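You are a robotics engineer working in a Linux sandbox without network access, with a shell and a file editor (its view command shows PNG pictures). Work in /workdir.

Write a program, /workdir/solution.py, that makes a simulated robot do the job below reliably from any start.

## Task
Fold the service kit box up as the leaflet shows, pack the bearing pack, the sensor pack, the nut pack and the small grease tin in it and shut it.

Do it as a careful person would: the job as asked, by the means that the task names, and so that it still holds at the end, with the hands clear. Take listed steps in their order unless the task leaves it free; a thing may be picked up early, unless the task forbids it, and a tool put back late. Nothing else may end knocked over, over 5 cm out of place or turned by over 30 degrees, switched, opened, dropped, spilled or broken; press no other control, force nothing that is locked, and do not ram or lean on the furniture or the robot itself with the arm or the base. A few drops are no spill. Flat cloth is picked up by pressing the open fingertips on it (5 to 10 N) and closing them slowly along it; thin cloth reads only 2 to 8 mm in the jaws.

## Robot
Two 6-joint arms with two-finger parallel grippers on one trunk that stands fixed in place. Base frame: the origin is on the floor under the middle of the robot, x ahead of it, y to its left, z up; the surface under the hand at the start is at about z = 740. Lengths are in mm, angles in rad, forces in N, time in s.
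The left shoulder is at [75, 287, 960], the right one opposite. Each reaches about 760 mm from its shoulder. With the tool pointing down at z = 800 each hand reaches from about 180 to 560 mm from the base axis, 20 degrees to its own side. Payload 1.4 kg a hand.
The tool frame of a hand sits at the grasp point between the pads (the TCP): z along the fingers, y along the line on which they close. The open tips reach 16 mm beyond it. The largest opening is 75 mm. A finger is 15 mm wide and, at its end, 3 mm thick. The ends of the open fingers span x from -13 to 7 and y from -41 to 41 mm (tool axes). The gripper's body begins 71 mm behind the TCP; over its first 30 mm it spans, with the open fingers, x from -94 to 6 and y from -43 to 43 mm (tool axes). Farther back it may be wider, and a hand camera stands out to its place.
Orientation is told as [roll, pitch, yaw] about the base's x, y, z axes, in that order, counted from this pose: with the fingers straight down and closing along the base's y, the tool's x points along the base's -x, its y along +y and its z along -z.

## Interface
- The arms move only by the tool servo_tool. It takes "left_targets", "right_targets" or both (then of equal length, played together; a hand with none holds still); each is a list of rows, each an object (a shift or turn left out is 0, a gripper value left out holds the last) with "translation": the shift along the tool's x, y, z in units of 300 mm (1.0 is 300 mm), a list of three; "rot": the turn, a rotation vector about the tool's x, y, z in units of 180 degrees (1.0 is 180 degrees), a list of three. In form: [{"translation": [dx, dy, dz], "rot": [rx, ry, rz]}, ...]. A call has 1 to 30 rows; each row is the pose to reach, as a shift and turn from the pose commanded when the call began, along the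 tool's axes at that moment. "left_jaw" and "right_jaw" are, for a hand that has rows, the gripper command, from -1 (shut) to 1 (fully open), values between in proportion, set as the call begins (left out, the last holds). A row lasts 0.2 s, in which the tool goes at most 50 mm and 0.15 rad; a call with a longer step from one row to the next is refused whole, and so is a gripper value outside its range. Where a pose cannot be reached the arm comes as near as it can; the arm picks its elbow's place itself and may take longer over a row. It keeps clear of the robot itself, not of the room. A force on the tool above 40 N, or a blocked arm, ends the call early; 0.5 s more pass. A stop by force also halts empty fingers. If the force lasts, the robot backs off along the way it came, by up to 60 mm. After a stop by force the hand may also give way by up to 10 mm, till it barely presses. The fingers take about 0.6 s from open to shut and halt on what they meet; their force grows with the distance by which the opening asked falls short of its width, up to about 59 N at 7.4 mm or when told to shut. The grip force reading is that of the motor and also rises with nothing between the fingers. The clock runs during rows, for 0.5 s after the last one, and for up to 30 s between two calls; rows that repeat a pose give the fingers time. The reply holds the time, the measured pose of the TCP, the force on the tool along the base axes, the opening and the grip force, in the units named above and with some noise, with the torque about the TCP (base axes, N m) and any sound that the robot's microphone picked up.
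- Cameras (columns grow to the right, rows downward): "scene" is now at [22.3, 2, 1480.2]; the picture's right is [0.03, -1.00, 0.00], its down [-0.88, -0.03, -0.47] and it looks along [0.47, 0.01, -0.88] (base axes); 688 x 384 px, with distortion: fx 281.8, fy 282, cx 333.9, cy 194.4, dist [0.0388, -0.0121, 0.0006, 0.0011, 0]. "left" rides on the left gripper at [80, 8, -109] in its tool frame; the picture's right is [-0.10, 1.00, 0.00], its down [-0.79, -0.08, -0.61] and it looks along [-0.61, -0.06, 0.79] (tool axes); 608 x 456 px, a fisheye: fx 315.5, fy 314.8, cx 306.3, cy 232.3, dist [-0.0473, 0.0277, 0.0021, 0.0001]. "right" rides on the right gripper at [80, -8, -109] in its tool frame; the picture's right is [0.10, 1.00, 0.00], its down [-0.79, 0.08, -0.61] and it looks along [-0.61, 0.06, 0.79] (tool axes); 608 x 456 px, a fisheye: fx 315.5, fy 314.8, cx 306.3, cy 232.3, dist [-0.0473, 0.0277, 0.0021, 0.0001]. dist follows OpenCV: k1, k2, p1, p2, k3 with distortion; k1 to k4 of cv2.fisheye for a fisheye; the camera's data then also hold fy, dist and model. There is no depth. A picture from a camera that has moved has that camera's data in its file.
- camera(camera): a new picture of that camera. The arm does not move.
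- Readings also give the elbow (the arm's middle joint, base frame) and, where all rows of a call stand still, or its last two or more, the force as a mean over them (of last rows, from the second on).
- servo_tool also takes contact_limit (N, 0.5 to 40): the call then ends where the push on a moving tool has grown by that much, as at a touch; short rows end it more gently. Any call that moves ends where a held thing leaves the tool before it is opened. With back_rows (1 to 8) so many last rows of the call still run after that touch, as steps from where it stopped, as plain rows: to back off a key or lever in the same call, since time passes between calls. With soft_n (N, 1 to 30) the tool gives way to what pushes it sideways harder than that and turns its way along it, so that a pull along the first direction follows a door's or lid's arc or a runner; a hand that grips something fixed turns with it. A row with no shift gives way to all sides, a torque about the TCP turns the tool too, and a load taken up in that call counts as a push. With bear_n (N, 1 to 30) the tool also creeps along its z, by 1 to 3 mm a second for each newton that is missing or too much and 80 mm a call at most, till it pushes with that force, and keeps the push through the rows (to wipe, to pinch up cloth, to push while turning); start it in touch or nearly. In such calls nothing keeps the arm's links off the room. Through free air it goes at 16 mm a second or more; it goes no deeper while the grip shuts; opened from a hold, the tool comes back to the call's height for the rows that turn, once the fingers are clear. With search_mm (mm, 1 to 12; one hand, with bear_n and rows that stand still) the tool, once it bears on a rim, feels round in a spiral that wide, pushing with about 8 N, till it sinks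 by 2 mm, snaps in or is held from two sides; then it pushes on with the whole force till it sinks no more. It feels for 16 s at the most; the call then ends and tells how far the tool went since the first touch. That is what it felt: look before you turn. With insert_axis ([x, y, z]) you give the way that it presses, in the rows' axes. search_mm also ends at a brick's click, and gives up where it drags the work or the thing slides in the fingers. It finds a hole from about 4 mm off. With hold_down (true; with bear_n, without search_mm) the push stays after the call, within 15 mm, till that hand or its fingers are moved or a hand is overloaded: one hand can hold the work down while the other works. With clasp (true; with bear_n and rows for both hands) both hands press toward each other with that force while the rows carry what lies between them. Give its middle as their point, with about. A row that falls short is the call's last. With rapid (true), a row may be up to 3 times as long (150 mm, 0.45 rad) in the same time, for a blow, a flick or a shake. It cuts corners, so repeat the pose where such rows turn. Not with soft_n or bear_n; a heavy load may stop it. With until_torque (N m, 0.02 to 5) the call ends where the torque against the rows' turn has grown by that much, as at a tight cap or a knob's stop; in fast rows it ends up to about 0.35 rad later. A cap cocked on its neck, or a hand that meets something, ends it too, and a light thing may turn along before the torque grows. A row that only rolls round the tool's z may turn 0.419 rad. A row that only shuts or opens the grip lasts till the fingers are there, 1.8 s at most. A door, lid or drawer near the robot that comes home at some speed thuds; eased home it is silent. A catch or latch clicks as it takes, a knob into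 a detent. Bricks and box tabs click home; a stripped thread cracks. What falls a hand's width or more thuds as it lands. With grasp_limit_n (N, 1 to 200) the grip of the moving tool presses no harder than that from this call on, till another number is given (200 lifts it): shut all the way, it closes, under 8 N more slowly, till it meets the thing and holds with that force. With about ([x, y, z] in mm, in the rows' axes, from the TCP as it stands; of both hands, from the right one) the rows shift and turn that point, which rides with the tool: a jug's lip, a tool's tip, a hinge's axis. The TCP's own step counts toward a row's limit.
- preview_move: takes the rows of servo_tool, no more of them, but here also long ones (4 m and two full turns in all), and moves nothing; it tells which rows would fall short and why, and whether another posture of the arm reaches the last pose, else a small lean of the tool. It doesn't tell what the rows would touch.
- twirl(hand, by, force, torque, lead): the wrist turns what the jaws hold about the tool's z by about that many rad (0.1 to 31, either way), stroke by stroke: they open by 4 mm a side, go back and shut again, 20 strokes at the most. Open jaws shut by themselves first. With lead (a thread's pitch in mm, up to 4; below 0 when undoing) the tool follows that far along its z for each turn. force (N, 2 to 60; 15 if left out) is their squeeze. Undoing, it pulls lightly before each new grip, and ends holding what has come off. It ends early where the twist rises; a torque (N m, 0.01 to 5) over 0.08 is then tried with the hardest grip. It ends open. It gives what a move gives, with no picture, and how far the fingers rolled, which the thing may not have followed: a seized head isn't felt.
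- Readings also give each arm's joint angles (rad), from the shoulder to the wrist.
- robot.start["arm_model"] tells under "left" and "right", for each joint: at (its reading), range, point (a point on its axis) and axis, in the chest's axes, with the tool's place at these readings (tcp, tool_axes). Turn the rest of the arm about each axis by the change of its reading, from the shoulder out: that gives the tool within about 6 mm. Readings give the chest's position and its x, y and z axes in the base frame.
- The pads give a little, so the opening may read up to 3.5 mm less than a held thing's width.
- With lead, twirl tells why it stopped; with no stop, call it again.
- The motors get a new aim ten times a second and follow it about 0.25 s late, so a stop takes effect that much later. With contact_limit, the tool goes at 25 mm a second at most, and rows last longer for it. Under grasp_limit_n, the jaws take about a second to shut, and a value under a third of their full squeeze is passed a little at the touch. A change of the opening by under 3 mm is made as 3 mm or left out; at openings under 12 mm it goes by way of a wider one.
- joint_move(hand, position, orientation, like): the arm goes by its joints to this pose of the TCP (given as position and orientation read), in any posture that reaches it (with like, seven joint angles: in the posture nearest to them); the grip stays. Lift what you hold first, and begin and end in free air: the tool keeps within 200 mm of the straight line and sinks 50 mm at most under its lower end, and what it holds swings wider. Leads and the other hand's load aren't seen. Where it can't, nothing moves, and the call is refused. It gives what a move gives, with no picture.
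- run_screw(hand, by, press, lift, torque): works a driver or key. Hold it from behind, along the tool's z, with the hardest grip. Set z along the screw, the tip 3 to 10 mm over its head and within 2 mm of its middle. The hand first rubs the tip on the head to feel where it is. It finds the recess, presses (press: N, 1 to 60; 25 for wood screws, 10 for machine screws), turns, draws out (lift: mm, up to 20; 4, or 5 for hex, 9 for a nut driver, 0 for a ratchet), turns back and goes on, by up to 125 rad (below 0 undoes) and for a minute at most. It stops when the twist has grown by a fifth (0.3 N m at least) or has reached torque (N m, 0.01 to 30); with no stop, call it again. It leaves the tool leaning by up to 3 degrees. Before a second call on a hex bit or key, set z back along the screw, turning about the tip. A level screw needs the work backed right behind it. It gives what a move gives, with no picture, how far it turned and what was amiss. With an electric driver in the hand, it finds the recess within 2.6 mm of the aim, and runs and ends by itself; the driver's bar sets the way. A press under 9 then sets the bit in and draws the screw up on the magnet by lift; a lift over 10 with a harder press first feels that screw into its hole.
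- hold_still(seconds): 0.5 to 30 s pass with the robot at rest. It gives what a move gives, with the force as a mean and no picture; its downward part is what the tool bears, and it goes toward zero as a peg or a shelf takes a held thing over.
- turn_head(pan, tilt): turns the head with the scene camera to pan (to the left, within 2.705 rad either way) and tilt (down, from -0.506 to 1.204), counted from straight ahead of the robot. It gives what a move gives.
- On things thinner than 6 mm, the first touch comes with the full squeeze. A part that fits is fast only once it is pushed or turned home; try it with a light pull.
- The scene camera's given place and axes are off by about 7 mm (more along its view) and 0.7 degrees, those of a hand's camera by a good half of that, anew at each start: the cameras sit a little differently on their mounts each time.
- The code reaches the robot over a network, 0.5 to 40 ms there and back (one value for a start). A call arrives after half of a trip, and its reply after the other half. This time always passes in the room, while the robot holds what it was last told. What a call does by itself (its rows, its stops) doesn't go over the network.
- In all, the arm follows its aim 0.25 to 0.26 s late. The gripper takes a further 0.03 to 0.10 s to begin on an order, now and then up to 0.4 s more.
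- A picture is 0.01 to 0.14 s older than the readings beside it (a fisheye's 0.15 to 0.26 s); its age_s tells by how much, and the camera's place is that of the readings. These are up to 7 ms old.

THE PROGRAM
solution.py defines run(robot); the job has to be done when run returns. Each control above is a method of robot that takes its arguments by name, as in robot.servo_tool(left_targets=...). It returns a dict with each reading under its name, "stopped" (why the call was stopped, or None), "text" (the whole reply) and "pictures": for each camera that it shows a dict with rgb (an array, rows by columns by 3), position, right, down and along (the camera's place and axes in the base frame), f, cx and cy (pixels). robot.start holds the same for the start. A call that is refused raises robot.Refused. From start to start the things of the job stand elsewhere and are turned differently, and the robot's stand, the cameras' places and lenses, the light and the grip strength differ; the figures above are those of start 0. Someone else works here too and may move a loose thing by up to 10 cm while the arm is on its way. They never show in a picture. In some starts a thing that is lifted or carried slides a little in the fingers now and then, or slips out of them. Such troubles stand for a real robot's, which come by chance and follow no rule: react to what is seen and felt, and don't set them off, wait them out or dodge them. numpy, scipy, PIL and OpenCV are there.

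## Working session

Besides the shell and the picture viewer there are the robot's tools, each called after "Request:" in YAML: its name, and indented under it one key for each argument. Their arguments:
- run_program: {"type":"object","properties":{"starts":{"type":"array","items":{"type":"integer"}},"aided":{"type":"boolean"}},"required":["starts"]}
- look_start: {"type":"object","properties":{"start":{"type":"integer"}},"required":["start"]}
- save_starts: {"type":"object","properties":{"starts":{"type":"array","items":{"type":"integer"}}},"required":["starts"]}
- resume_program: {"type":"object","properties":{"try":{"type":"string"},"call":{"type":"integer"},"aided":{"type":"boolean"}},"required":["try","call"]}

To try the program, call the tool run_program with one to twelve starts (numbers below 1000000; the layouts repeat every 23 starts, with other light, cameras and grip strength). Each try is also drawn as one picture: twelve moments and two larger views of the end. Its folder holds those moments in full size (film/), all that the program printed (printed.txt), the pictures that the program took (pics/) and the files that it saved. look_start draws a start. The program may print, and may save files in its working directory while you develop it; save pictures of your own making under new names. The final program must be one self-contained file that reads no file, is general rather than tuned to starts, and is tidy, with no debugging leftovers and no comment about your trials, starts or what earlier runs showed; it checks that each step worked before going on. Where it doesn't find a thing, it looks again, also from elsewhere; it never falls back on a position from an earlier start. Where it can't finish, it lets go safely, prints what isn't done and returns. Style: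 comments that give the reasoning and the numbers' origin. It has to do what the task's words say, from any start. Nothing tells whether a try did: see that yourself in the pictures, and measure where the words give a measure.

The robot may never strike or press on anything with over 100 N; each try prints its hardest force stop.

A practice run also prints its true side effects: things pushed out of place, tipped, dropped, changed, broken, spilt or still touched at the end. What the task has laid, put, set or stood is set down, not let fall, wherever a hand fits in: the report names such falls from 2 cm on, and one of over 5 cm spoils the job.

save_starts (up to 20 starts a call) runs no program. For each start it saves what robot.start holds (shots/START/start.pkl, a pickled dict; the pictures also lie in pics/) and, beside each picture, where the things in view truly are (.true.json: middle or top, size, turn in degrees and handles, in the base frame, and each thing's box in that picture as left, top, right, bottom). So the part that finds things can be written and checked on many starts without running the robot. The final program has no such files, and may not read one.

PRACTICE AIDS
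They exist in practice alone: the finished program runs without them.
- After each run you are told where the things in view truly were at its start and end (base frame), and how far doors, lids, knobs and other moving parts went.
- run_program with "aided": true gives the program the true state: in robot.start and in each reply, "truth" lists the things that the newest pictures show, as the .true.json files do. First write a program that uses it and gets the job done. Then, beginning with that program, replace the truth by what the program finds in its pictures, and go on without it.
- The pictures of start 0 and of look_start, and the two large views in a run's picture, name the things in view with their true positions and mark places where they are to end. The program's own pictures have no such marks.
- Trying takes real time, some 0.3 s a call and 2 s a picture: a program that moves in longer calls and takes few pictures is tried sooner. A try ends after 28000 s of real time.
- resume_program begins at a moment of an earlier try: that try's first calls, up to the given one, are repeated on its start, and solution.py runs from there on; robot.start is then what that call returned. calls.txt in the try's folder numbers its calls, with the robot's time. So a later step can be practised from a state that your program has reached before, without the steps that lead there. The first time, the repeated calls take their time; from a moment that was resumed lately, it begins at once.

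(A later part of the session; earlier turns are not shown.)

```bash
cd /workdir && sed -n 270,312p src/f_fold.py; cat src/f2_carry.py
```

```text
    def act(self, space, hand, steps):
        arms, clicks = space.arms, space.arms.clicks
        space.perform(hand, steps[:8])
        for step in steps[8:13]:
            space.perform(hand, [step])
            space.eyes.note("roll", hand)  # DEV
            if arms.lag(hand)[2] < -20:
                raise Trouble("the inner wall has jammed")
        if not 6 < arms.opening(hand) < 17:
            raise Trouble("the two walls are not between the fingers")
        if space.perform(hand, steps[13:-3]):
            for press in (25, 29, 33, 37, 41):
                if arms.clicks >= clicks + 2 or arms.opening(hand) < 5 or not arms.move(rest=4, **{hand: steps[-4].key.pushing((0, 0, -press))}):
                    break
                space.eyes.note(f"seat {press}", hand)  # DEV
        self.locked = arms.clicks > clicks
        return space.perform(hand, steps[-3:])

    def outcome(self, box):
        if not self.locked:
            return {"front": (55, 20), "top": (30, 10), "inner": (70, 25)}
        return LOCKED


class Lift(Work):
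    """Fingers that hold a wing by its faces raise the back wall with the lid. Pushed from below, the lid's hinge might fold instead."""
    # The pull tips the tray unless it is held down well away from its front.
    spots = [("floor", cost, (x, y)) for cost, y in ((0, 25), (4, -10)) for x in (0, -45)]

    def options(self, eyes, box):
        return [(70 - top + (slip - 15) / 4 + inward / 3, (top, slip, inward)) for top, slip, inward in product((70, 60, 50), (15, 35), (0, 18))]

    def plan(self, box, top, slip, inward):
        start, wing = box.angles["back"], "wing+"          # the far wing leaves the other hand more room

        def step(angle, opening, pull=0, **manner):
            share = (angle - start) / (top - start)
            shape = box.but({"back": angle, wing: box.angles[wing] + share * inward})
            # The card may swivel between the pads; 51 degrees is as far as the camera lets the fingers lean over the lid.
            R = across(0, 1, slip * (1 - share) - 51)
            key = key_at(shape.crease(wing, -12, shape.angles[wing]), (30, 0, 0), R, (-3, 0, TIP - 10))
            # Drawn away from its hinge as well, the lid stays in line with the wall.
            return Step(key.pushing(turn(shape.crease("lid"), (pull / 3, 0, pull))), opening, shape, [wing], **manner)


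# ---------------------------------------------------------------- carrying the items

LOWERING = 5                       # so many of put_plan's steps come after the item is over its place
OVER_WALLS = 80                    # 26 mm more than their height, for the arm's sag and an item that tilts in the fingers
ITEM_GRIP = 12                     # N: several times an item's weight, and gentle on a carton
# Two rows of two in the box's frame, each good for any item laid lengthwise: the fingers find room between the rows
# and at the walls. Each item has its own first choice, and they are packed in this order, the far ones first.
SLOTS = {"nut pack": (39, 34), "bearing pack": (-39, 34), "small grease tin": (39, -22), "sensor pack": (-39, -22)}


def grasps(item):
    """Ways to hold an item by two opposite sides: cost, the key in the item's frame, and the width between the pads."""
    ways = []
    for yaw in range(0, 360, 30 if item.round else 90):
        width = item.width if yaw % 180 == 0 else item.length
        # Leaning outward lengthens the reach; at 51 degrees the camera is just above the table.
        for lean in (0, -15, 15, -30, -44, -51) if width < 68 else ():
            R = rz(np.radians(yaw)) @ axes(-UP, (0, 1, 0)) @ ry(np.radians(lean))
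            ahead = 7 * sin(abs(lean)) / cos(lean)
            for short in (0, 7, 16)[:1 if lean > -30 else 2 if item.round else 3]:
                tip = rz(np.radians(yaw))[:, 1] * np.sign(lean) * (ahead - short) + UP * (2 + 6 * sin(abs(lean)) + 4 * (lean < -50))
                ways.append((abs(lean) / 3 + short + (width - item.width), (key_at(np.eye(4), tip, R), width)))
    return ways


def pick_plan(box, pose, grasp, width):
    key, wide = Key(pose @ grasp.pose), min(width + 24, 75)
    touching = ["table"] + [name for name in PANELS if box.lies_flat(name)]
    steps = [Step(key.shifted(height * UP), wide, box, touching, exact=not height) for height in (75, 22, 0)]
    return steps + [Step(key, width, box, touching, grip=ITEM_GRIP)]


def put_plan(box, pose, grasp, width, goal):
    """Carry it low, and high only where a wall is to be crossed: what slips out should not fall far."""
    touching = ["table"] + [name for name in PANELS if box.lies_flat(name)]
    way = [blend(pose, goal, s) for s in np.linspace(0, 1, int(separation(pose, goal)[0] / 35) + 2)]
    near = box.gaps(np.array([(*T[:2, 3], TABLE + 35, 75) for T in way]))[~among(touching)].min(0, initial=1) < 0
    over = np.where(np.convolve(near, (1, 1, 0))[1:-1] > 0, OVER_WALLS, ITEM_HEIGHT + 8)
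    yielding = touching + ["back ear+", "back ear-"]

    def step(T, height, press=0, **manner):
        key = Key(raised(T @ grasp.pose, height), (0, 0, -press))
        return Step(key, width, box, touching if height > 10 else yielding, grip=ITEM_GRIP, **manner)

    steps = [step(T, height, speed=90, spin=45) for T, height in zip(way, over)]
    steps += [step(goal, 0.8 * over[-1], exact=True), step(goal, 6), step(goal, -1, 3, speed=20)]
    steps += [Step(step(goal, height).key, width + 9, box, yielding) for height in (0, 0.8 * over[-1] + 35)]
    return steps


def rakes(item, eyes, hand):
    """Options for drawing an item toward a shoulder: the tool's orientation, a way on which the item meets nothing,
    the item's half length along it, and by how much the fingertips reach beyond its far edge."""
    outward, room, options = unit((item.pose[:3, 3] - shoulder(hand)) * (1, 1, 0)), distance_to(footprint(eyes.box)), []
    for swerve in (0, -25, 25, -50, 50, -75, 75):
        way = -rz(np.radians(swerve)) @ outward
        slant = abs(way @ item.pose[:3, :2]) + 1e-6
        half = item.width / 2 if item.round else min(item.width / 2 / slant[0], item.length / 2 / slant[1])
        later = frame(30 * way) @ item.pose
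        rim = apply(later, item.rim(0))
        if min(on_map(image, rim).min() for image in (room, eyes.from_edge, eyes.to_leaflet)) > 3 and free_of(item, later, eyes.items.values(), 3):
            options += [(40 * (1 + way @ outward) + lean / 6 + cost, (axes(outward * sin(lean) - UP * cos(lean), UP) @ rz(np.radians(roll)), way, half, over))
                        for lean in (15, 30, 45, 55, 62, 68) for roll in range(0, 360, 45) for cost, over in ((0, 15), (15, 8), (60, -6))]
    return options


def rake_plan(box, pose, R, way, half, over):
    """Shut fingers lie on an item's far edge and draw it along. Where they only reach its top, they have to press
    harder to cling. The stroke is such that they would still be 18 mm from its near edge, where it tips, if it stayed."""
    stroke, press = min(over + 2 * half - 18, 45), 3 if over > 0 else 9
    height = np.clip(ITEM_HEIGHT + 2 - over * R[2, 2] / (R[:, 2] @ way - 1e-3), 10, ITEM_HEIGHT + 2)
    key = key_at(np.eye(4), pose[:3, 3] + height * UP - (half + over) * way, R)
    steps = [Step(key.shifted(z * UP), 0, box, exact=z < 20) for z in (70, 12)]
    # The table's friction is 0.6 of what presses on it.
    steps += [Step(key.shifted(way * far).pushing(down * (0.6 * pull * way - UP)), 0, box, ["table"], speed=15)
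              for far, down, pull in ((0, press, 0), (stroke, press, 1), (stroke, press, 0), (stroke, 0, 0))]
    return steps + [Step(key.shifted(way * stroke + 70 * UP), 0, box)]


def free_of(item, pose, others, margin):
    rim = np.column_stack([apply(pose, item.rim(0)), np.zeros(24)])
    return all(other.gaps(rim).min() > margin for other in others if other is not item and other.pose is not None)


def slots(item, eyes, cramped):
    """Places in the box, with their cost: the free slots; if need be, wherever else there is room, or on top of a pack."""
    def free(spots):
        goals = [(cost, eyes.box.base @ frame((*spot, CARD), rz(np.radians(yaw))))
                 for cost, spot in spots for yaw in (range(0, 360, 30) if item.round else (90, 270))]
        return [goal for goal in goals if free_of(item, goal[1], eyes.items.values(), 4)]

    goals = free((cost + 6 * (name != item.name), np.add(slot, shift)) for name, slot in SLOTS.items()
                 for cost, shift in ((0, (0, 0)), (12, (0, 5)), (12, (0, -5))))
    if cramped or not goals:
        goals += free((25, (x, y)) for x in np.linspace(-1, 1, 5) * (77 - item.length / 2) for y in (-28, -12, 6, 22, 38))
        goals += [(50, raised(other.pose, ITEM_HEIGHT + 2) @ frame(R=rz(yaw))) for other in eyes.items.values()
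                  for yaw in (0, np.pi) if other.packed and not other.round]
    return goals


def spare_places(item, eyes, room):
    """Places on the table within easy reach, with their cost; `room` maps the distance from where the box will be."""
    goals = []
    for spot in MAP[::5, ::5].reshape(-1, 2):
        reach = min(np.linalg.norm(spot - shoulder(hand)[:2]) for hand in HANDS)
        way = np.linalg.norm(spot - item.pose[:2, 3])
        if 230 < reach < 590 and 40 < way < 450 and min(on_map(image, [spot])[0] for image in (room, eyes.from_edge)) > 20:
            for yaw in np.radians((0, 90)):
                pose = on_table(*spot, yaw)
                rim = apply(pose, item.rim(0))
                margin = min(on_map(room, rim).min() + 15, on_map(eyes.from_edge, rim).min(), on_map(eyes.to_leaflet, rim).min() - 40)
                if margin > 15 and free_of(item, pose, eyes.items.values(), 25):
                    cost = way / 25 + max(reach - 480, 0) / 8 + max(35 - margin, 0) / 2
                    goals += [(cost, pose), (cost, pose @ frame(R=rz(np.pi)))]
    return sorted(goals, key=lambda goal: goal[0])[:60]
```

```bash
cd /workdir && cat src/d_space.py
```

```text
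# ---------------------------------------------------------------- keeping clear

class Step:
    """A key of a hand, with its opening, the box as it then is, and the panels that its fingers may touch.

    The hand gets there at `speed` (mm/s) and `spin` (degrees/s), and stays for `hold` seconds. With `grip` (N) the
    fingers shut on the way; `opening` then is the width that they are expected to stop at. Along `steer` the key's
    force is only a guess, to be corrected by where the hand gets to, and at once if it lags by more than `slack` (mm).
    An `exact` step is corrected till the hand is there; at one that `weighs`, the force is read, and what it has in
    excess is taken off the next steps' pressing.
    """

    def __init__(self, key, opening, box, touching=(), speed=60, spin=35, grip=None, hold=0, steer=None, slack=np.inf, exact=False, weighs=False):
        self.key, self.opening, self.box, self.touching = key, opening, box, list(touching)
        self.speed, self.spin, self.grip, self.hold = speed, spin, grip, hold
        self.steer, self.slack, self.exact, self.weighs = steer, slack, exact, weighs

    def runs_into(self, other):
        """Whether the next step may follow in the same move."""
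        return (not (self.hold or self.exact or self.weighs) and other.steer is None and (self.grip or other.opening == self.opening)
                and (other.speed, other.spin, other.grip) == (self.speed, self.spin, self.grip))


def drawn_out(step, way, box=None):
    """The step that has the fingers drawn back along their length."""
    return Step(step.key.shifted(-way * step.key.pose[:3, 2]), step.opening, box or step.box)


def self_clearance(balls, other):
    """The gap beyond what the robot itself insists on: 30 mm to its trunk, 22 between the hands, 62 between the links."""
    least = trunk_gap(balls) - 30
    if other is None:
        return least
    return min(least, ball_gap(*(b + (b > 30) * (0, 0, 0, 20) for b in (balls, other))) - 22)


class Space:
    def __init__(self, arms, eyes):
        self.arms, self.eyes = arms, eyes
        self.grip = dict.fromkeys(HANDS, 200)
        self.chance = np.random.default_rng(0)

    def body(self, hand):
        return arm_balls(hand, self.arms.goal[hand], self.arms.opening(hand))

    def clearance(self, hand, q, pose, opening, box, touching=(), other=None):
        """The least gap between an arm and all else, beyond the margin that each thing needs."""
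        balls = arm_balls(hand, q, opening)
        least = self_clearance(balls, other)
        tool = hand_balls(hand, opening)
        balls[:len(tool)] = place_balls(pose, tool)
        fingers = 2 * len(FINGER)
        gaps = np.vstack([box.gaps(balls), balls[:, 2] - balls[:, 3] - TABLE, self.eyes.other_gaps(balls)])
        gaps[np.append(among(touching), ["table" in touching, False]), :len(tool) if "body" in touching else fingers] = np.inf
        return min(least, gaps[:, :fingers].min() - 2, gaps[:, fingers:].min() - 8)

    def postures(self, hand, key):
        """The motor angles for a key, those that are aimed at to get its force, and the room to the limits."""
        q, room = self.arms.joints_for(hand, key.pose)
        if room < 0 or not key.force.any():
            return q, q, room
        aim = q + joint_torques(hand, q, key.force, key.point) / STIFFNESS
        return q, aim, min(room, joint_room(aim) + 0.04, 0.5 - abs(aim - q).max())

    def ease(self, hand, steps, other=None, at_least=0):
        """How comfortably a hand can do these steps: 0 just about, 45 at best; None if worse than at_least."""
        joints, reach, clear = [], 25, 20
        for step in steps:
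            q, aim, room = self.postures(hand, step.key)
            reach = min(reach, 100 * room - 4)
            if reach < 0 or reach + clear < at_least or (joints and abs(q - joints[-1][0]).max() > 2):
                return None
            joints.append((q, aim))
        for (q, aim), step in zip(joints, steps):
            clear = min(clear, self.clearance(hand, q, step.key.pose, step.opening, step.box, step.touching, other))
            if aim is not q:
                # The robot judges its own body's safety by the aim.
                clear = min(clear, self_clearance(arm_balls(hand, aim, step.opening), other))
            if clear < 0 or reach + clear < at_least:
                return None
        return reach + clear

    def choose(self, hand, options, plan, other=None, merit=-np.inf):
        """Of the options (cost, arguments of plan), the best one's steps, arguments and merit; None if none has this merit."""
        best = None
        for cost, arguments in sorted(options, key=lambda option: option[0]):
            if 45 - cost <= merit:
                break
            steps = plan(*arguments)
            ease = self.ease(hand, steps, other, merit + cost)
            if ease is not None:
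                merit = ease - cost
                best = steps, arguments, merit
        return best

    def swept(self, hand, steps):
        return np.vstack([arm_balls(hand, q, step.opening) for step in steps
                          for q in self.postures(hand, step.key)[:1 + step.key.force.any()]])

    def route(self, hand, goal, opening):
        """Joint angles that lead clear of everything to the goal: straight, or by two trees that grow together."""
        start, other, errors = self.arms.goal[hand], self.body(OTHER[hand]), self.eyes.errors(hand)

        def gap(q):
            return self.clearance(hand, q, true_pose(hand, q, errors), opening, self.eyes.box, (), other)

        ends = [(q, gap(q)) for q in (start, goal)]

        def free(a, b):
            for s in self.chance.permutation(np.linspace(0, 1, int(abs(b - a).max() / 0.04) + 2)):
                q = a + (b - a) * s
                # The margin is 15 mm, but grows from what the two ends have: quickly, if such a way is to be found.
                if gap(q) < min(15, *(clear - 2 + (60 if attempt < 60 else 15) * abs(q - end).max() for end, clear in ends)):
                    return False
            return True

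        trees = [[start]], [[goal]]
        for attempt in range(400):
            first, second = trees[attempt % 2], trees[1 - attempt % 2]
            if attempt:
                lift = self.chance.uniform(0, 0.5) * np.array([0, -1, 0, 1, 0, 0])
                q = first[0][0] + (second[0][0] - first[0][0]) * self.chance.uniform(0, 0.6) + lift
                q = np.clip(q + self.chance.normal(0, 0.05 + attempt / 400, 6), Q_LOW + 0.05, Q_HIGH - 0.05)
                branch = min(first, key=lambda path: np.linalg.norm(path[-1] - q))
                if not free(branch[-1], q):
                    continue
                first.append(branch + [q])
            for branch in sorted(second, key=lambda path: np.linalg.norm(path[-1] - first[-1][-1]))[:2]:
                if free(first[-1][-1], branch[-1]):
                    path = (first[-1] + branch[::-1])[::-1 if attempt % 2 else 1]
                    short = [0]
                    while short[-1] < len(path) - 1:
                        short.append(next(i for i in range(len(path) - 1, 0, -1)
                                          if i == short[-1] + 1 or free(path[short[-1]], path[i])))
                    return [path[i] for i in short[1:]]
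        raise Trouble(f"the {hand} arm finds no free way")

    def travel(self, hand, pose, opening):
        """Take a hand through free air to a pose."""
        for _ in range(3):
            goal, room = self.arms.joints_for(hand, pose)
            if room < 0:
                raise Trouble(f"a pose is out of the {hand} arm's reach")
            path = self.route(hand, goal, max(opening, self.arms.opening(hand)))
            if self.arms.move_joints(hand, path, {hand: opening} if opening != self.arms.jaw[hand] else None):
                return
        raise Trouble(f"the {hand} arm is stopped on its way")

    def approach(self, hand, plan, arguments):
        """Go to where a plan begins and look: gives its steps for the box as the hand's own camera sees it."""
        before = self.eyes.box
        first = plan(before, *arguments)[0]
        self.travel(hand, first.key.pose, first.opening)
        self.confirm(hand, before.base)
        if max(abs(before.angles[name] - self.eyes.box.angles[name]) for name in CREASES) > 15:
            raise Trouble("the box is not folded as it was")
        steps = plan(self.eyes.box, *arguments)
        steps[0].exact = True
        return steps

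    def finds_box(self, hand, base):
        """Look with a hand's camera; True if the box is still about there."""
        self.eyes.glance(hand)
        if self.eyes.lost:
            # Seen from close by, one panel that is off its angle can spoil the whole fit.
            self.eyes.glance("scene")
        shift, angle = separation(base, self.eyes.box.base)
        return not self.eyes.lost and shift < 15 and angle < 0.1

    def confirm(self, hand, base):
        if not self.finds_box(hand, base):
            raise Trouble("the box is not where it was")

    def withdraw(self, hand, way=55):
        """Stop pressing, let go, and draw the fingers out along their length, or else upward."""
        key = self.arms.aim(hand).pushing((0, 0, 0))
        holds = self.arms.jaw[hand] < self.arms.opening(hand) - 1.5
        self.arms.move(jaws={hand: min(self.arms.opening(hand) + 16, 75)} if holds else None, rest=4 if holds else 0, **{hand: key})
        for shift in (-way * key.pose[:3, 2], way * UP, way * unit(shoulder(hand) + 300 * UP - key.pose[:3, 3])):
            if self.arms.joints_for(hand, key.shifted(shift).pose)[1] > 0.02:
                return self.arms.move(**{hand: key.shifted(shift)})

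    def perform(self, hand, steps):
        """Do steps, as many as may be in one move; True if none was stopped."""
        keys, extra, excess = [], 0.0, 0.0
        for step, following in zip(steps, steps[1:] + [None]):
            if step.steer is not None:
                extra = self.steer(hand, step, extra)
                continue
            keys.append(step.key.pushing(step.key.force + UP * np.clip(-step.key.force[2], 0, excess)))
            jaw = 0 if step.grip else step.opening
            grip = step.grip or 200              # 200 N lifts the limit
            changes = abs(jaw - self.arms.jaw[hand]) > 1 or grip != self.grip[hand]
            if VERBOSE: following = None  # DEV
            if not changes and following and step.runs_into(following):
                continue
            self.grip[hand] = grip
            if not self.arms.move(step.speed, step.spin, {hand: jaw} if changes else None, grip if changes else None,
                                  (7 if step.grip else 3) if changes else 1, **{hand: keys}):
                return False
            keys = []
            if VERBOSE: self.eyes.note(f"step {steps.index(step)}", hand)  # DEV
            if step.weighs:
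                # In a stiff posture a few mm of error make many newtons. The reading's friction accounts for 3 N.
                excess = np.clip(self.arms.reply[hand + "_contact_force"][2] + step.key.force[2] - 3, 0, 16)
                if excess: print(f"excess {excess:.0f}")  # DEV
            if step.exact:
                self.arms.settle(hand)
                if VERBOSE: self.eyes.note("exact", hand)  # DEV
            if step.hold:
                self.arms.wait(step.hold)
                self.eyes.note("held", hand)  # DEV
        return True

    def steer(self, hand, step, extra):
        """Push with the step's force and `extra` newtons more; return the extra for the next step."""
        key, guess = step.key, step.key.force @ step.steer
        for pause in [0] + ([step.hold / 3] * 3 if step.hold else [0] * 5):
            self.arms.move(step.speed, step.spin, rest=1 + int(pause / ROW_TIME), **{hand: key.pushing(key.force + extra * step.steer)})
            lag = self.arms.lag(hand) @ step.steer
            give = 1000 * (joint_torques(hand, self.arms.goal[hand], step.steer, key.point) ** 2 / STIFFNESS).sum()
            if len(VERBOSE) > 1: self.eyes.note(f"steer {guess:.1f}{extra:+.1f} lag {lag:.1f} give {give:.1f}", hand)  # DEV
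            extra = np.clip(extra + 0.7 * lag / max(give, 1), -guess, guess + 2)
            if lag < step.slack and not step.hold:
                break
        # Too little is soon made good, but too much would fling the hand over the panel's edge.
        return min(extra, 0.4 * extra)

    def view(self, hand, target, wanted):
        """Bring a hand's camera to look at a point along about this direction; False if it cannot."""
        lens, now = self.eyes.belief.mount[hand][:3, 3], self.arms.pose(hand)
        gaze = unit((-0.35, 0, 0.94))          # in the tool's frame: just above the fingers in the picture

        def plan(R, distance):
            return [Step(Key(frame(target - R @ (lens + distance * gaze), R)), 75, self.eyes.box)]

        options = [(np.degrees(np.arccos(np.clip(R @ gaze @ unit(wanted), -1, 1))) / 1.5 + 4 * separation(now, frame(R=R))[1] + (distance - 290) / 12,
                    (R, distance)) for _, R in leanings(np.eye(4), UP, 0) for distance in (290, 370, 470)]
        choice = self.choose(hand, options, plan)
        if choice is not None:
            self.make_room(hand, choice[0])
            self.travel(hand, choice[0][0].key.pose, 75)
        return choice is not None

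    def make_room(self, hand, steps):
        if self_clearance(self.body(OTHER[hand]), self.swept(hand, steps[::2] + steps[-1:])) < 15:
            self.park(OTHER[hand])

    def park(self, hand):
        """Out to its own side, where it hides nothing from the head's camera and leaves the other arm room."""
        self.travel(hand, true_pose(hand, np.array([-0.6, 0.3, 1.45, 1.35, 1.55, 0]), self.eyes.errors(hand)), self.arms.jaw[hand])


def leanings(base, towards, tilt):
    """Tool orientations with their cost; free of cost is leaning the fingers by `tilt` degrees along `towards`."""
    wanted = unit(towards) * sin(tilt) - UP * cos(tilt)
    options = []
    for lean, count in ((0, 1), (15, 6), (30, 12), (45, 12)):
        for around in np.arange(count) * 360 / count:
            z = np.array([sin(lean) * cos(around), sin(lean) * sin(around), -cos(lean)])
            cost = np.degrees(np.arccos(np.clip(z @ wanted, -1, 1))) / 3
            options += [(cost, base[:3, :3] @ axes(z, (cos(roll), sin(roll), 0))) for roll in range(0, 360, 45)]
    return options
```

```bash
cd /workdir && grep -n "" runs/100_start48/log.txt | sed -n '/lift of the back/,$p' | cut -c1-260 | head -60
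```

```text
132:== lift of the back: left 16 [60, 15, 0] (-45, -10) call 605
133:held 1259s call 627 b=64 l=-11 | l [ 87.3 107.1 111.2] want [ 86.3 106.6 112. ] F [ 1.3  3.4 -2.6] w 2.3 31.7
134:  #91 r 1268s 75/75 d[ 0.3 -0.   0. ] e[-0 7 0] b=26? l=1?(-2)
135:  #92 l 1268s 62/68 d[-1.8  0.3 -0.3] e[0 7 0] b=24 l=4(-2)
136:-- advance call 634 1268s real 1331s box [403.2  26.8  19.4]
137:== bend of the flap: left 17 [118, 2, 0, 1, 0] (0, 35) call 634
138:held 1314s call 652 b=4 fl=119 | l [ -3.6 265.4  22.7] want [ -0.  262.9  23.1] F [-0.9  2.   1.7] w 2.1 58.9
139:  #95 r 1322s 93/93 d[-0.7  1.2  0.1] e[2 4 0] b=11?(14) fl=69?(69)
140:  #96 l 1322s 84/84 d[ 0.2 -1.8 -0.2] e[2 5 0] b=12(14) fl=68(69)
141:-- carry call 659 1322s real 1388s box [404.5  26.1  19.4]
142:== carry nut pack: right z [ 0.   0.3 -1. ] [ 376.4 -221.8] -> [356.4  45.2 743. ] call 659
143:grasp 1339s call 667  | r [-105.3 -221.3    3.5] want [-106.  -221.4    3.6] F [-0.4  0.4  2.4] w 39.5 9.8
144:  #98 r 1344s 133/135 d[ 0.6 -0.1  0.7] e[1 5 0] w-=92?
145:  #99 r 1355s 146/149 d[-0.9  1.5  0. ] e[2 5 0] w-=92?(92)
146:-- carry call 678 1355s real 1419s box [404.9  25.7  19.3]
147:-- carry call 678 1355s real 1420s box [404.9  25.7  19.3]
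148:== carry bearing pack: right z [ 0.5 -0.  -0.9] [ 636. -156.] -> [ 560. -260.  740.] call 678
149:  #100 r 1359s 0/0 d[0. 0. 0.] e[2 5 0] w-=92(92)
150:grasp 1368s call 685 be-=84 | r [ 164.8 -251.7    5.7] want [ 164.1 -251.5    5. ] F [-0.2  0.1  2.4] w 65.7 14.6
151:-- carry call 695 1380s real 1441s box [404.9  25.7  19.3]
152:== carry bearing pack: right z [ 0.  0. -1.] [ 556.9 -260.7] -> [375.3  -8.  743. ] call 695
153:  #102 r 1384s 7/22 LOST d[0. 0. 0.] e[2 5 0]
154:grasp 1394s call 703 be-=84 | r [  50.6 -319.8    2.7] want [  49.2 -319.8    2. ] F [0.3 1.1 2.4] w 39.9 15.9
155:  #103 r 1400s 100/104 d[ 1.8 -1.7  0.3] e[1 5 0] w-=94?(92)
156:  #104 r 1411s 102/109 d[-0.4  1.5  0.4] e[2 4 0] w-=91?(92)
157:-- carry call 714 1411s real 1476s box [405.   25.3  19.2]
158:== carry small grease tin: right z [ 0.2  0.1 -1. ] [ 520.  -178.7] -> [449.1  17.4 743. ] call 714
159:  #105 r 1416s 0/0 d[0. 0. 0.] e[2 4 0] w-=94(92)
160:grasp 1427s call 722  | r [  45.9 -237.7    5. ] want [  43.8 -236.4    3.6] F [-0.3 -0.1  3.2] w 42.2 10.5
161:-- carry call 733 1443s real 1514s box [404.2  26.1  19.3]
162:== carry sensor pack: right z [ 0.  -0.3 -1. ] [ 464.7 -253.8] -> [429.8  71.1 743. ] call 733
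163:grasp 1458s call 741  | r [ -27.8 -286.7    3.7] want [ -31.4 -285.2    3.6] F [-0.7  0.   2.3] w 35.3 11.0
164:-- advance call 752 1475s real 1548s box [404.6  26.2  19.3]
165:== drag of the box: left 33 ['side-', 0, -1, 0, 1] None call 752
166:-- advance call 768 1502s real 1571s box [404.3  27.4   9.6]
167:== shut of the lid: left 39 [1, 0] 0 call 768
168:shut of the lid: the left hand is held up
169:  #115 r 1533s 50/70 d[-0.5  1.3 -0.4] e[1 5 1] b=-4? l=23?(-1) fl=36?(69)
170:  #116 l 1533s 23/23 d[-0.4  0.1 -0. ] e[1 5 1] b=8 l=7?(-1) fl=52?(69)
171:  #117 s 1533s 152/155 e[1 6 1] l=3(-1) fl=68(69)
172:-- advance call 791 1533s real 1603s box [404.7  27.1   9.6]
173:== shut of the lid: left 34 [1, 0] 0 call 791
174:shut of the lid: the left hand is held up
175:  #120 r 1554s 64/74 d[-0.3  1.  -0.3] e[1 6 1] b=-4? l=23?(-1) fl=39?(69)
176:  #121 l 1554s 27/27 d[ 0.5  0.  -0. ] e[1 6 1] b=8 l=7?(-1) fl=55?(69)
177:  #122 s 1554s 148/150 e[0 6 1] l=4(-1) fl=68(69)
178:-- advance call 811 1554s real 1635s box [404.5  27.1   9.6]
179:== shut of the lid: left 38 [1, 0] 0 call 811
180:shut of the lid: the left hand is held up
181:  #125 r 1577s 84/95 d[-1.1  1.4 -0.1] e[2 6 1] b=-4? l=23?(-1) fl=35?(69)
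182:  #126 l 1577s 27/27 d[ 1.5 -0.1 -0.1] e[1 5 1] b=5 l=11?(-1) fl=52?(69)
183:  #127 s 1577s 153/156 e[1 6 1] l=7(-1) fl=66(69)
184:-- advance call 832 1577s real 1663s box [404.6  27.1   9.6]
185:== shut of the lid: left 37 [1, 0] 0 call 832
186:  #128 r 1580s 89/102 d[ 0.5 -0.7  0.2] e[0 6 1] l=6(-1)
187:  #129 l 1589s 69/71 d[-0.2  0.2  0. ] e[0 6 1] l=5(-1)
188:shut of the lid: the left hand is held up
189:  #130 r 1600s 59/73 d[-0.5  1.3  0.1] e[1 5 1] b=-4? l=23?(-1) fl=45?(69)
190:  #131 l 1600s 27/27 d[ 0.4  0.  -0. ] e[1 5 1] b=7 l=9?(-1) fl=53?(69)
191:  #132 s 1600s 152/155 e[1 6 1] l=4(-1) fl=68(69)
```

```bash
cd /workdir && cat src/c_arms.py; cat src/b_box.py | sed -n 1,70p; grep -n "^77[0-9]\|^78[0-9]\|^790" runs/100_start48/calls.txt | cut -c1-300
```

```text
# ---------------------------------------------------------------- moving the arms
# The joints are springs with friction. To exert a force, the aim is set off by the joints' give under it,
# and to get where it is told, each joint is aimed beyond its goal by the play that friction leaves.

STIFFNESS = np.array([80, 80, 80, 10, 10, 10.0])               # N m / rad, from lag against force readings
PLAY = np.array([0.004, 0.009, 0.008, 0.006, 0.004, 0.006])     # rad, from lag in free air
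AIM_LOW, AIM_HIGH = Q_LOW - (0, 0, 0.1, 0, 0, 0) + 0.005, Q_HIGH - 0.005
ROW_TIME = 0.2


class Key:
    """A pose of a hand, with the force that it is to exert at a point of the tool."""

    def __init__(self, pose, force=(0, 0, 0), point=(0, 0, TIP)):
        self.pose, self.force, self.point = pose, np.asarray(force, float), np.asarray(point, float)

    def pushing(self, force):
        return Key(self.pose, force, self.point)

    def shifted(self, shift):
        return Key(frame(shift) @ self.pose, (0, 0, 0), self.point)


def key_at(base, place, R, point=(0, 0, TIP), force=(0, 0, 0)):
    """The key that has a point of the tool at a place; place, R and force are in the frame `base`."""
    return Key(base @ frame(np.asarray(place, float) - R @ point, R), turn(base, force), point)


def short_rows(paths):
    """The poses that follow the first one of each path, with more between them where needed: a row may be 50 mm and 0.15 rad long."""
    rows = {hand: [] for hand in paths}
    for legs in zip(*(zip(poses, poses[1:]) for poses in paths.values())):
        count = int((np.array([separation(a, b) for a, b in legs]) / (48, 0.145)).max()) + 1
        for hand, (a, b) in zip(paths, legs):
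            rows[hand] += [blend(a, b, (i + 1) / count) for i in range(count)]
    return rows


class Arms:
    def __init__(self, robot, errors):
        self.robot, self.errors, self.reply = robot, errors, robot.start
        self.carrying, self.clicks = False, 0
        self.command, self.goal, self.play, self.trim, self.key = {}, {}, {}, {}, {}
        self.jaw = {hand: self.opening(hand) for hand in HANDS}
        for hand in HANDS:
            self.restart(hand)

    def restart(self, hand, command=None):
        """Go on from where the hand stands. After a call that ended early, that is the robot's command, too."""
        self.command[hand] = read_pose(self.reply, hand) if command is None else command
        self.goal[hand], self.play[hand], self.trim[hand] = self.joints(hand), np.zeros(6), np.zeros(6)
        self.key[hand] = Key(self.pose(hand))

    def joints(self, hand):
        return solve(hand, read_pose(self.reply, hand))[0]

    def pose(self, hand):
        return true_pose(hand, self.joints(hand), self.errors(hand))

    def opening(self, hand):
        return self.reply[hand + "_opening"]

    def joints_for(self, hand, pose):
        return motor_angles(hand, pose, self.errors(hand))

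    def aim(self, hand):
        """The key that the hand was last led to, by what is now known of the arm's errors."""
        return Key(true_pose(hand, self.goal[hand], self.errors(hand)), self.key[hand].force, self.key[hand].point)

    def move(self, speed=80, spin=40, jaws=None, grip=None, rest=1, **paths):
        """Lead hands through lists of keys, in step, at so many mm and degrees a second."""
        paths = {hand: [self.aim(hand)] + (keys if isinstance(keys, list) else [keys]) for hand, keys in paths.items()}
        rows = {hand: [] for hand in paths}
        for i in range(max(len(keys) for keys in paths.values()) - 1):
            legs = {hand: (keys[min(i, len(keys) - 1)], keys[min(i + 1, len(keys) - 1)]) for hand, keys in paths.items()}
            count = 1
            for a, b in legs.values():
                way = np.linalg.norm(apply(a.pose, b.point) - apply(b.pose, b.point))
                angle = np.degrees(separation(a.pose, b.pose)[1])
                # Forces change by 4 N a row at most, so that nothing is struck.
                count = max(count, way / (speed * ROW_TIME), angle / (spin * ROW_TIME), np.linalg.norm(a.force - b.force) / 4)
            for hand, (a, b) in legs.items():
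                for s in np.linspace(0, 1, int(np.ceil(count)) + 1)[1:]:
                    q, room = self.joints_for(hand, blend(a.pose, b.pose, s, b.point))
                    if room < 0:
                        raise Trouble(f"a pose is out of the {hand} arm's reach")
                    torques = (1 - s) * joint_torques(hand, q, a.force, a.point) + s * joint_torques(hand, q, b.force, b.point)
                    rows[hand].append((q, torques / STIFFNESS + self.trim[hand]))
        for hand, keys in paths.items():
            self.key[hand] = keys[-1]
        return self.play_rows(rows, jaws, grip, rest)

    def lag(self, hand):
        key = self.key[hand]
        return apply(key.pose, key.point) - apply(self.pose(hand), key.point)

    def settle(self, hand, tries=3):
        """Aim past the key by what the hand lags behind it, so that it gets there against friction and light loads."""
        for _ in range(tries):
            lag, force = np.linalg.norm(self.lag(hand)), self.reply[hand + "_contact_force"]
            # A fingertip that stands on the table has got as near as it can.
            if lag < (8 if force[2] > 8 else 1):
                break
            # More would wind the arm up like a spring, to strike whatever lies behind when the hand slips off.
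            if np.linalg.norm(force) > 16:
                raise Trouble(f"the {hand} hand is held up")
            # What the play can take of it is undone when the joint turns back; the rest stays.
            offset = self.play[hand] + 0.8 * (self.goal[hand] - self.joints(hand))
            self.play[hand] = np.clip(offset, -PLAY, PLAY)
            self.trim[hand] = np.clip(self.trim[hand] + offset - self.play[hand], -10 * PLAY - 0.03, 10 * PLAY + 0.03)
            self.move(**{hand: self.key[hand]})

    def move_joints(self, hand, path, jaws=None):
        """Go through free air along a line of joint angles."""
        rows = []
        for a, b in zip([self.goal[hand]] + path[:-1], path):
            count = int(max(abs(b - a).max() / 0.1, separation(forward(hand, a), forward(hand, b))[0] / 32)) + 1
            rows += [(a + (b - a) * s, np.zeros(6)) for s in np.linspace(0, 1, count + 1)[1:]]
        self.key[hand], self.trim[hand] = Key(true_pose(hand, path[-1], self.errors(hand))), np.zeros(6)
        return self.play_rows({hand: rows}, jaws, None, 2)

    def play_rows(self, rows, jaws, grip, rest):
        """Send rows of (joint angles, give); True if they ran to their end."""
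        aims = {hand: [self.command[hand]] for hand in rows}
        for hand, steps in rows.items():
            for q, give in steps + steps[-1:] * rest:
                self.play[hand] = np.clip(self.play[hand] + 3 * (q - self.goal[hand]), -PLAY, PLAY)
                self.goal[hand] = q
                aims[hand].append(forward(hand, np.clip(q + self.play[hand] + give, AIM_LOW, AIM_HIGH)))
        extras = {} if grip is None else {"grasp_limit_n": grip}
        for hand, opening in (jaws or {}).items():
            extras[hand + "_jaw"], self.jaw[hand] = min(opening / 37.5 - 1, 1.0), opening
        aims = short_rows(aims)
        while any(aims.values()):
            for hand, poses in aims.items():
                steps = [inverse(self.command[hand]) @ T for T in poses[:30]]
                extras[hand + "_targets"] = [{"translation": (T[:3, 3] / 300).tolist(), "rot": (rotvec(T[:3, :3]) / np.pi).tolist()}
                                             for T in steps]
            try:
                self.take(self.robot.servo_tool(**extras))
            except self.robot.Refused as refusal:
                for hand in aims:
                    self.restart(hand, self.command[hand])
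                raise Trouble(f"a move was refused: {refusal}") from None
            for hand, poses in aims.items():
                self.command[hand] = poses[:30][-1]
            extras, stop = {}, self.reply["stopped"] or ""
            if "left the tool" in stop and not self.carrying:
                # Card slides in the fingers by design. The stop has let both arms go slack: take up their forces and go on.
                row = re.search(r"row (\d+)", stop)
                row = max(int(row.group(1)) - 1, 0) if row else len(steps) - 1
                count = len(aims[hand])
                for hand in HANDS:
                    poses = aims.get(hand, [self.command[hand]] * count)[row:]
                    self.command[hand] = read_pose(self.reply, hand)
                    aims[hand] = [blend(self.command[hand], poses[0], s) for s in (0, 0.25, 0.5, 0.75)] + poses
                aims = short_rows(aims)
            elif stop or any("reach" in name for name in self.reply):
                print("STOP", stop, [self.reply[k] for k in self.reply if "reach" in k])  # DEV
                for hand in HANDS if stop else rows:
                    self.restart(hand)
                return False
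            else:
                aims = {hand: poses[30:] for hand, poses in aims.items()}
        return True

    def take(self, reply):
        self.reply = reply
        self.clicks += str(reply.get("heard")).count("click")
        if reply.get("heard"): print("heard", reply["heard"])  # DEV

    def wait(self, seconds):
        self.take(self.robot.hold_still(seconds=seconds))


# ---------------------------------------------------------------- the box
# The blank, measured in pictures of it. Its frame: origin under the middle of the floor, y toward the lid.
# Names end in + or - for the two halves. Each panel: parent, a point of its crease, the way it runs
# from the crease when flat, and its convex outline.

CARD = 3.0
MIDDLE = np.array([0, 51.0, 0])    # of the blank's area


def blank():
    def both(*half):
        return list(half) + [(-x, y) for x, y in half[::-1]]

    panels = {
        "floor": (None, (0, 0), (1, 0), both((91.5, -76.6), (91.5, 76.7))),
        "front": ("floor", (0, -76.6), (0, -1), both((92, -127.55), (92, -76.6))),
        "top": ("front", (0, -127.55), (0, -1), both((89, -134.4), (90, -127.55))),
        "inner": ("top", (0, -134.4), (0, -1), both((86.5, -182.7), (89, -134.4))),
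        "back": ("floor", (0, 76.7), (0, 1), both((91, 76.7), (91, 127.4))),
        "lid": ("back", (0, 127.4), (0, 1), both((87, 127.4), (87, 270.4))),
        "flap": ("lid", (0, 270.4), (0, 1), both((82, 270.4), (70, 313.4))),
    }
    for end, s in (("+", 1), ("-", -1)):
        def half(*points):
            return [(s * x, y) for x, y in points[::s]]

        panels["side" + end] = ("floor", (s * 91.5, 0), (s, 0),
                                half((91.5, -73.2), (142.9, -73.2), (142.9, 73.2), (91.5, 73.2)))
        panels["front ear" + end] = ("side" + end, (s * 117, -73.2), (0, -1),
                                     half((93.5, -131.8), (131.5, -131.8), (141, -112), (141, -73.2), (93.5, -73.2)))
        panels["back ear" + end] = ("side" + end, (s * 117, 73.2), (0, 1),
                                    half((93.5, 73.2), (141, 73.2), (141, 112), (131.5, 131.8), (93.5, 131.8)))
        panels["wing" + end] = ("lid", (s * 87, 199), (s, 0),
                                half((87, 134), (100.5, 139.5), (114, 153), (123, 168), (129.6, 182), (129.6, 248),
                                     (87, 264.3)))
    return panels


class Panel:
    def __init__(self, parent, point, way, outline):
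        self.parent = parent
        # The crease's frame: x along the flat panel, z toward the inside of the box; folding turns x toward z.
        self.crease = frame((*point, CARD / 2), axes(UP, (*way, 0)))
        self.outline = np.array(outline, float)
        sides = np.roll(self.outline, -1, 0) - self.outline
        self.normals = sides[:, ::-1] * (1, -1) / np.linalg.norm(sides, axis=1)[:, None]
        self.offsets = (self.normals * self.outline).sum(1)
        self.length = ((self.outline - point) @ way).max()


PANELS = {name: Panel(*data) for name, data in blank().items()}
CREASES = [name for name in PANELS if name != "floor"]
SIDES = ("side-", "side+")
NORMALS = np.array([np.resize(panel.normals, (7, 2)).T for panel in PANELS.values()])
OFFSETS = np.array([np.resize(panel.offsets, (1, 7)) for panel in PANELS.values()])
# Each panel as a solid: the planes (a, b, c, d) of its rims and faces; inside it, ax + by + cz + d is below 0.
PLANES = np.array([np.vstack([np.column_stack([normals.T, np.zeros(7), -offsets[0]]), (0, 0, -1, 0), (0, 0, 1, -CARD)]).T
                   for normals, offsets in zip(NORMALS, OFFSETS)])


def among(names):
    return np.array([name in names for name in PANELS])


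def with_children(name):
    return [name] + [other for child in CREASES if PANELS[child].parent == name for other in with_children(child)]


770:770 1510.6 s servo_tool
771:771 1510.6 s camera
772:772 1511.7 s servo_tool
773:773 1512.6 s servo_tool
774:774 1513.5 s servo_tool
775:775 1514.5 s servo_tool
776:776 1518.6 s servo_tool
777:777 1521.0 s servo_tool
778:778 1521.0 s camera
779:779 1522.1 s servo_tool
780:780 1523.0 s servo_tool
781:781 1523.9 s servo_tool
782:782 1524.9 s servo_tool
783:783 1526.6 s servo_tool
784:784 1527.6 s servo_tool
785:785 1528.3 s servo_tool
786:786 1529.8 s servo_tool
787:787 1531.0 s servo_tool
788:788 1532.7 s servo_tool
789:789 1532.8 s camera
790:790 1533.2 s camera
```

```bash
cd /workdir && for d in runs/100_start* runs/087_start*; do echo "$d: $(grep -A4 '== lift of the back' $d/log.txt | grep -o '== lift.*call\|b=[0-9-]*' | tr '\n' ' ' | cut -c1-100) || $(grep -A3 '== bend of the flap' $d/log.txt | grep -o '== bend.*call\|b=[0-9-]*' | tr '\n' ' '| cut -c1-100)"; done
```

```text
runs/100_start46: == lift of the back: left 17 [60, 15, 0] (-45, -10) call b=63 b=26 b=26  || == bend of the flap: left 26 [118, 15, 30, 1, 0] (0, 35) call b=14 b=20 b=19 
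runs/100_start47: == lift of the back: left 24 [70, 15, 18] (-45, -10) call b=69 b=30 b=30  || == bend of the flap: left 34 [118, 15, 30, 1, 0] (-50, 35) call b=15 b=22 b=21 
runs/100_start48: == lift of the back: left 16 [60, 15, 0] (-45, -10) call b=64 b=26 b=24  || == bend of the flap: left 17 [118, 2, 0, 1, 0] (0, 35) call b=4 b=11 b=12 
runs/100_start49: == lift of the back: left 14 [60, 15, 18] (-45, 25) call b=63 b=26 b=27  || == bend of the flap: left 38 [118, 45, 30, 1, -15] (0, 35) call b=29 b=27 
runs/100_start51: == lift of the back: left 24 [70, 15, 18] (-45, -10) call b=71 b=32 b=31  || == bend of the flap: left 25 [118, 15, 0, 1, 0] (50, -35) call b=13 b=36 == bend of the flap: left 2
runs/100_start52: == lift of the back: left 20 [60, 15, 0] (-45, 25) call b=62 b=26 b=27  || == bend of the flap: left 26 [118, 15, 30, 1, 0] (0, 35) call b=16 b=20 b=19 
runs/100_start53: == lift of the back: left 15 [60, 15, 0] (0, 25) call b=63 b=26  || == bend of the flap: left 38 [118, 45, 30, 1, -15] (0, 35) call b=26 b=25 
runs/100_start54: == lift of the back: left 10 [50, 15, 0] (-45, 25) call b=53 b=21 b=23  || == bend of the flap: left 25 [118, 15, 0, 1, 0] (0, 35) call b=13 b=17 b=17 
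runs/100_start55: == lift of the back: left 21 [70, 15, 18] (-45, 25) call b=72 b=32 b=32  || == bend of the flap: left 38 [118, 45, 30, 1, -15] (0, 35) call 
runs/100_start56: == lift of the back: left 13 [60, 15, 18] (-45, 25) call b=62 b=27 b=26  || == bend of the flap: left 38 [118, 45, 30, 1, -15] (0, 35) call b=26 b=25 
runs/100_start57: == lift of the back: left 21 [70, 15, 18] (-45, -10) call b=71 b=32 b=32  || == bend of the flap: left 25 [118, 15, 0, 1, 0] (50, -35) call b=16 b=37 == bend of the flap: left 3
runs/100_start59: == lift of the back: left 14 [60, 15, 0] (-45, 25) call b=57 b=23 b=22  || == bend of the flap: left 40 [118, 45, 30, 1, 0] (50, 35) call b=23 b=24 
runs/087_start27: == lift of the back: left 19 [70, 15, 18] (-45, -10) call b=71 b=31 b=31  || == bend of the flap: left 24 [118, 15, 30, 1, 0] (50, -35) call b=19 b=22 
runs/087_start35: == lift of the back: left 20 [60, 15, 0] (-45, -10) call b=62 b=29 b=27  || == bend of the flap: left 14 [118, 15, 0, 1, 0] (0, 35) call b=13 b=20 b=19 
runs/087_start36:  || 
runs/087_start37: == lift of the back: left 18 [60, 15, 0] (-45, 25) call b=64 b=26 b=27  || == bend of the flap: left 25 [118, 15, 0, 1, 0] (50, -35) call b=13 b=20 
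runs/087_start38: == lift of the back: left 21 [60, 15, 0] (-45, -10) call b=63 b=26 b=27  || == bend of the flap: left 25 [118, 15, 0, 1, 0] (0, 35) call b=14 b=20 b=19 
runs/087_start39: == lift of the back: left 21 [60, 15, 0] (-45, 25) call b=62 b=26 b=24  || == bend of the flap: left 31 [118, 15, 30, 1, 0] (0, 35) call b=15 b=20 b=20 
runs/087_start40: == lift of the back: left 9 [50, 15, 0] (-45, 25) call b=54 b=23 b=23  || == bend of the flap: left 29 [118, 15, 30, 1, 0] (0, 35) call b=13 b=17 b=17 
runs/087_start41: == lift of the back: left 16 [70, 15, 18] (-45, -10) call b=70 b=31  || == bend of the flap: left 22 [118, 15, 30, 1, 0] (-50, 35) call b=18 b=22 b=22 
runs/087_start42: == lift of the back: left 19 [70, 35, 18] (0, 25) call b=74 b=35 b=31  || == bend of the flap: left 38 [118, 45, 30, 1, -15] (50, 35) call b=33 b=33 
runs/087_start43: == lift of the back: left 10 [50, 15, 0] (0, 25) call b=52 b=19 b=21  || == bend of the flap: left 38 [118, 45, 30, 1, -15] (50, 35) call b=23 b=22 
runs/087_start44: == lift of the back: left 24 [70, 15, 18] (-45, -10) call b=66 b=29 b=29  || == bend of the flap: left 38 [118, 45, 30, 1, -15] (50, 35) call b=30 b=29 
runs/087_start45: == lift of the back: left 20 [60, 15, 0] (-45, 25) call b=65 b=23 b=27  || == bend of the flap: left 28 [118, 15, 30, 1, 0] (0, 35) call b=14 b=20 b=19 
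```

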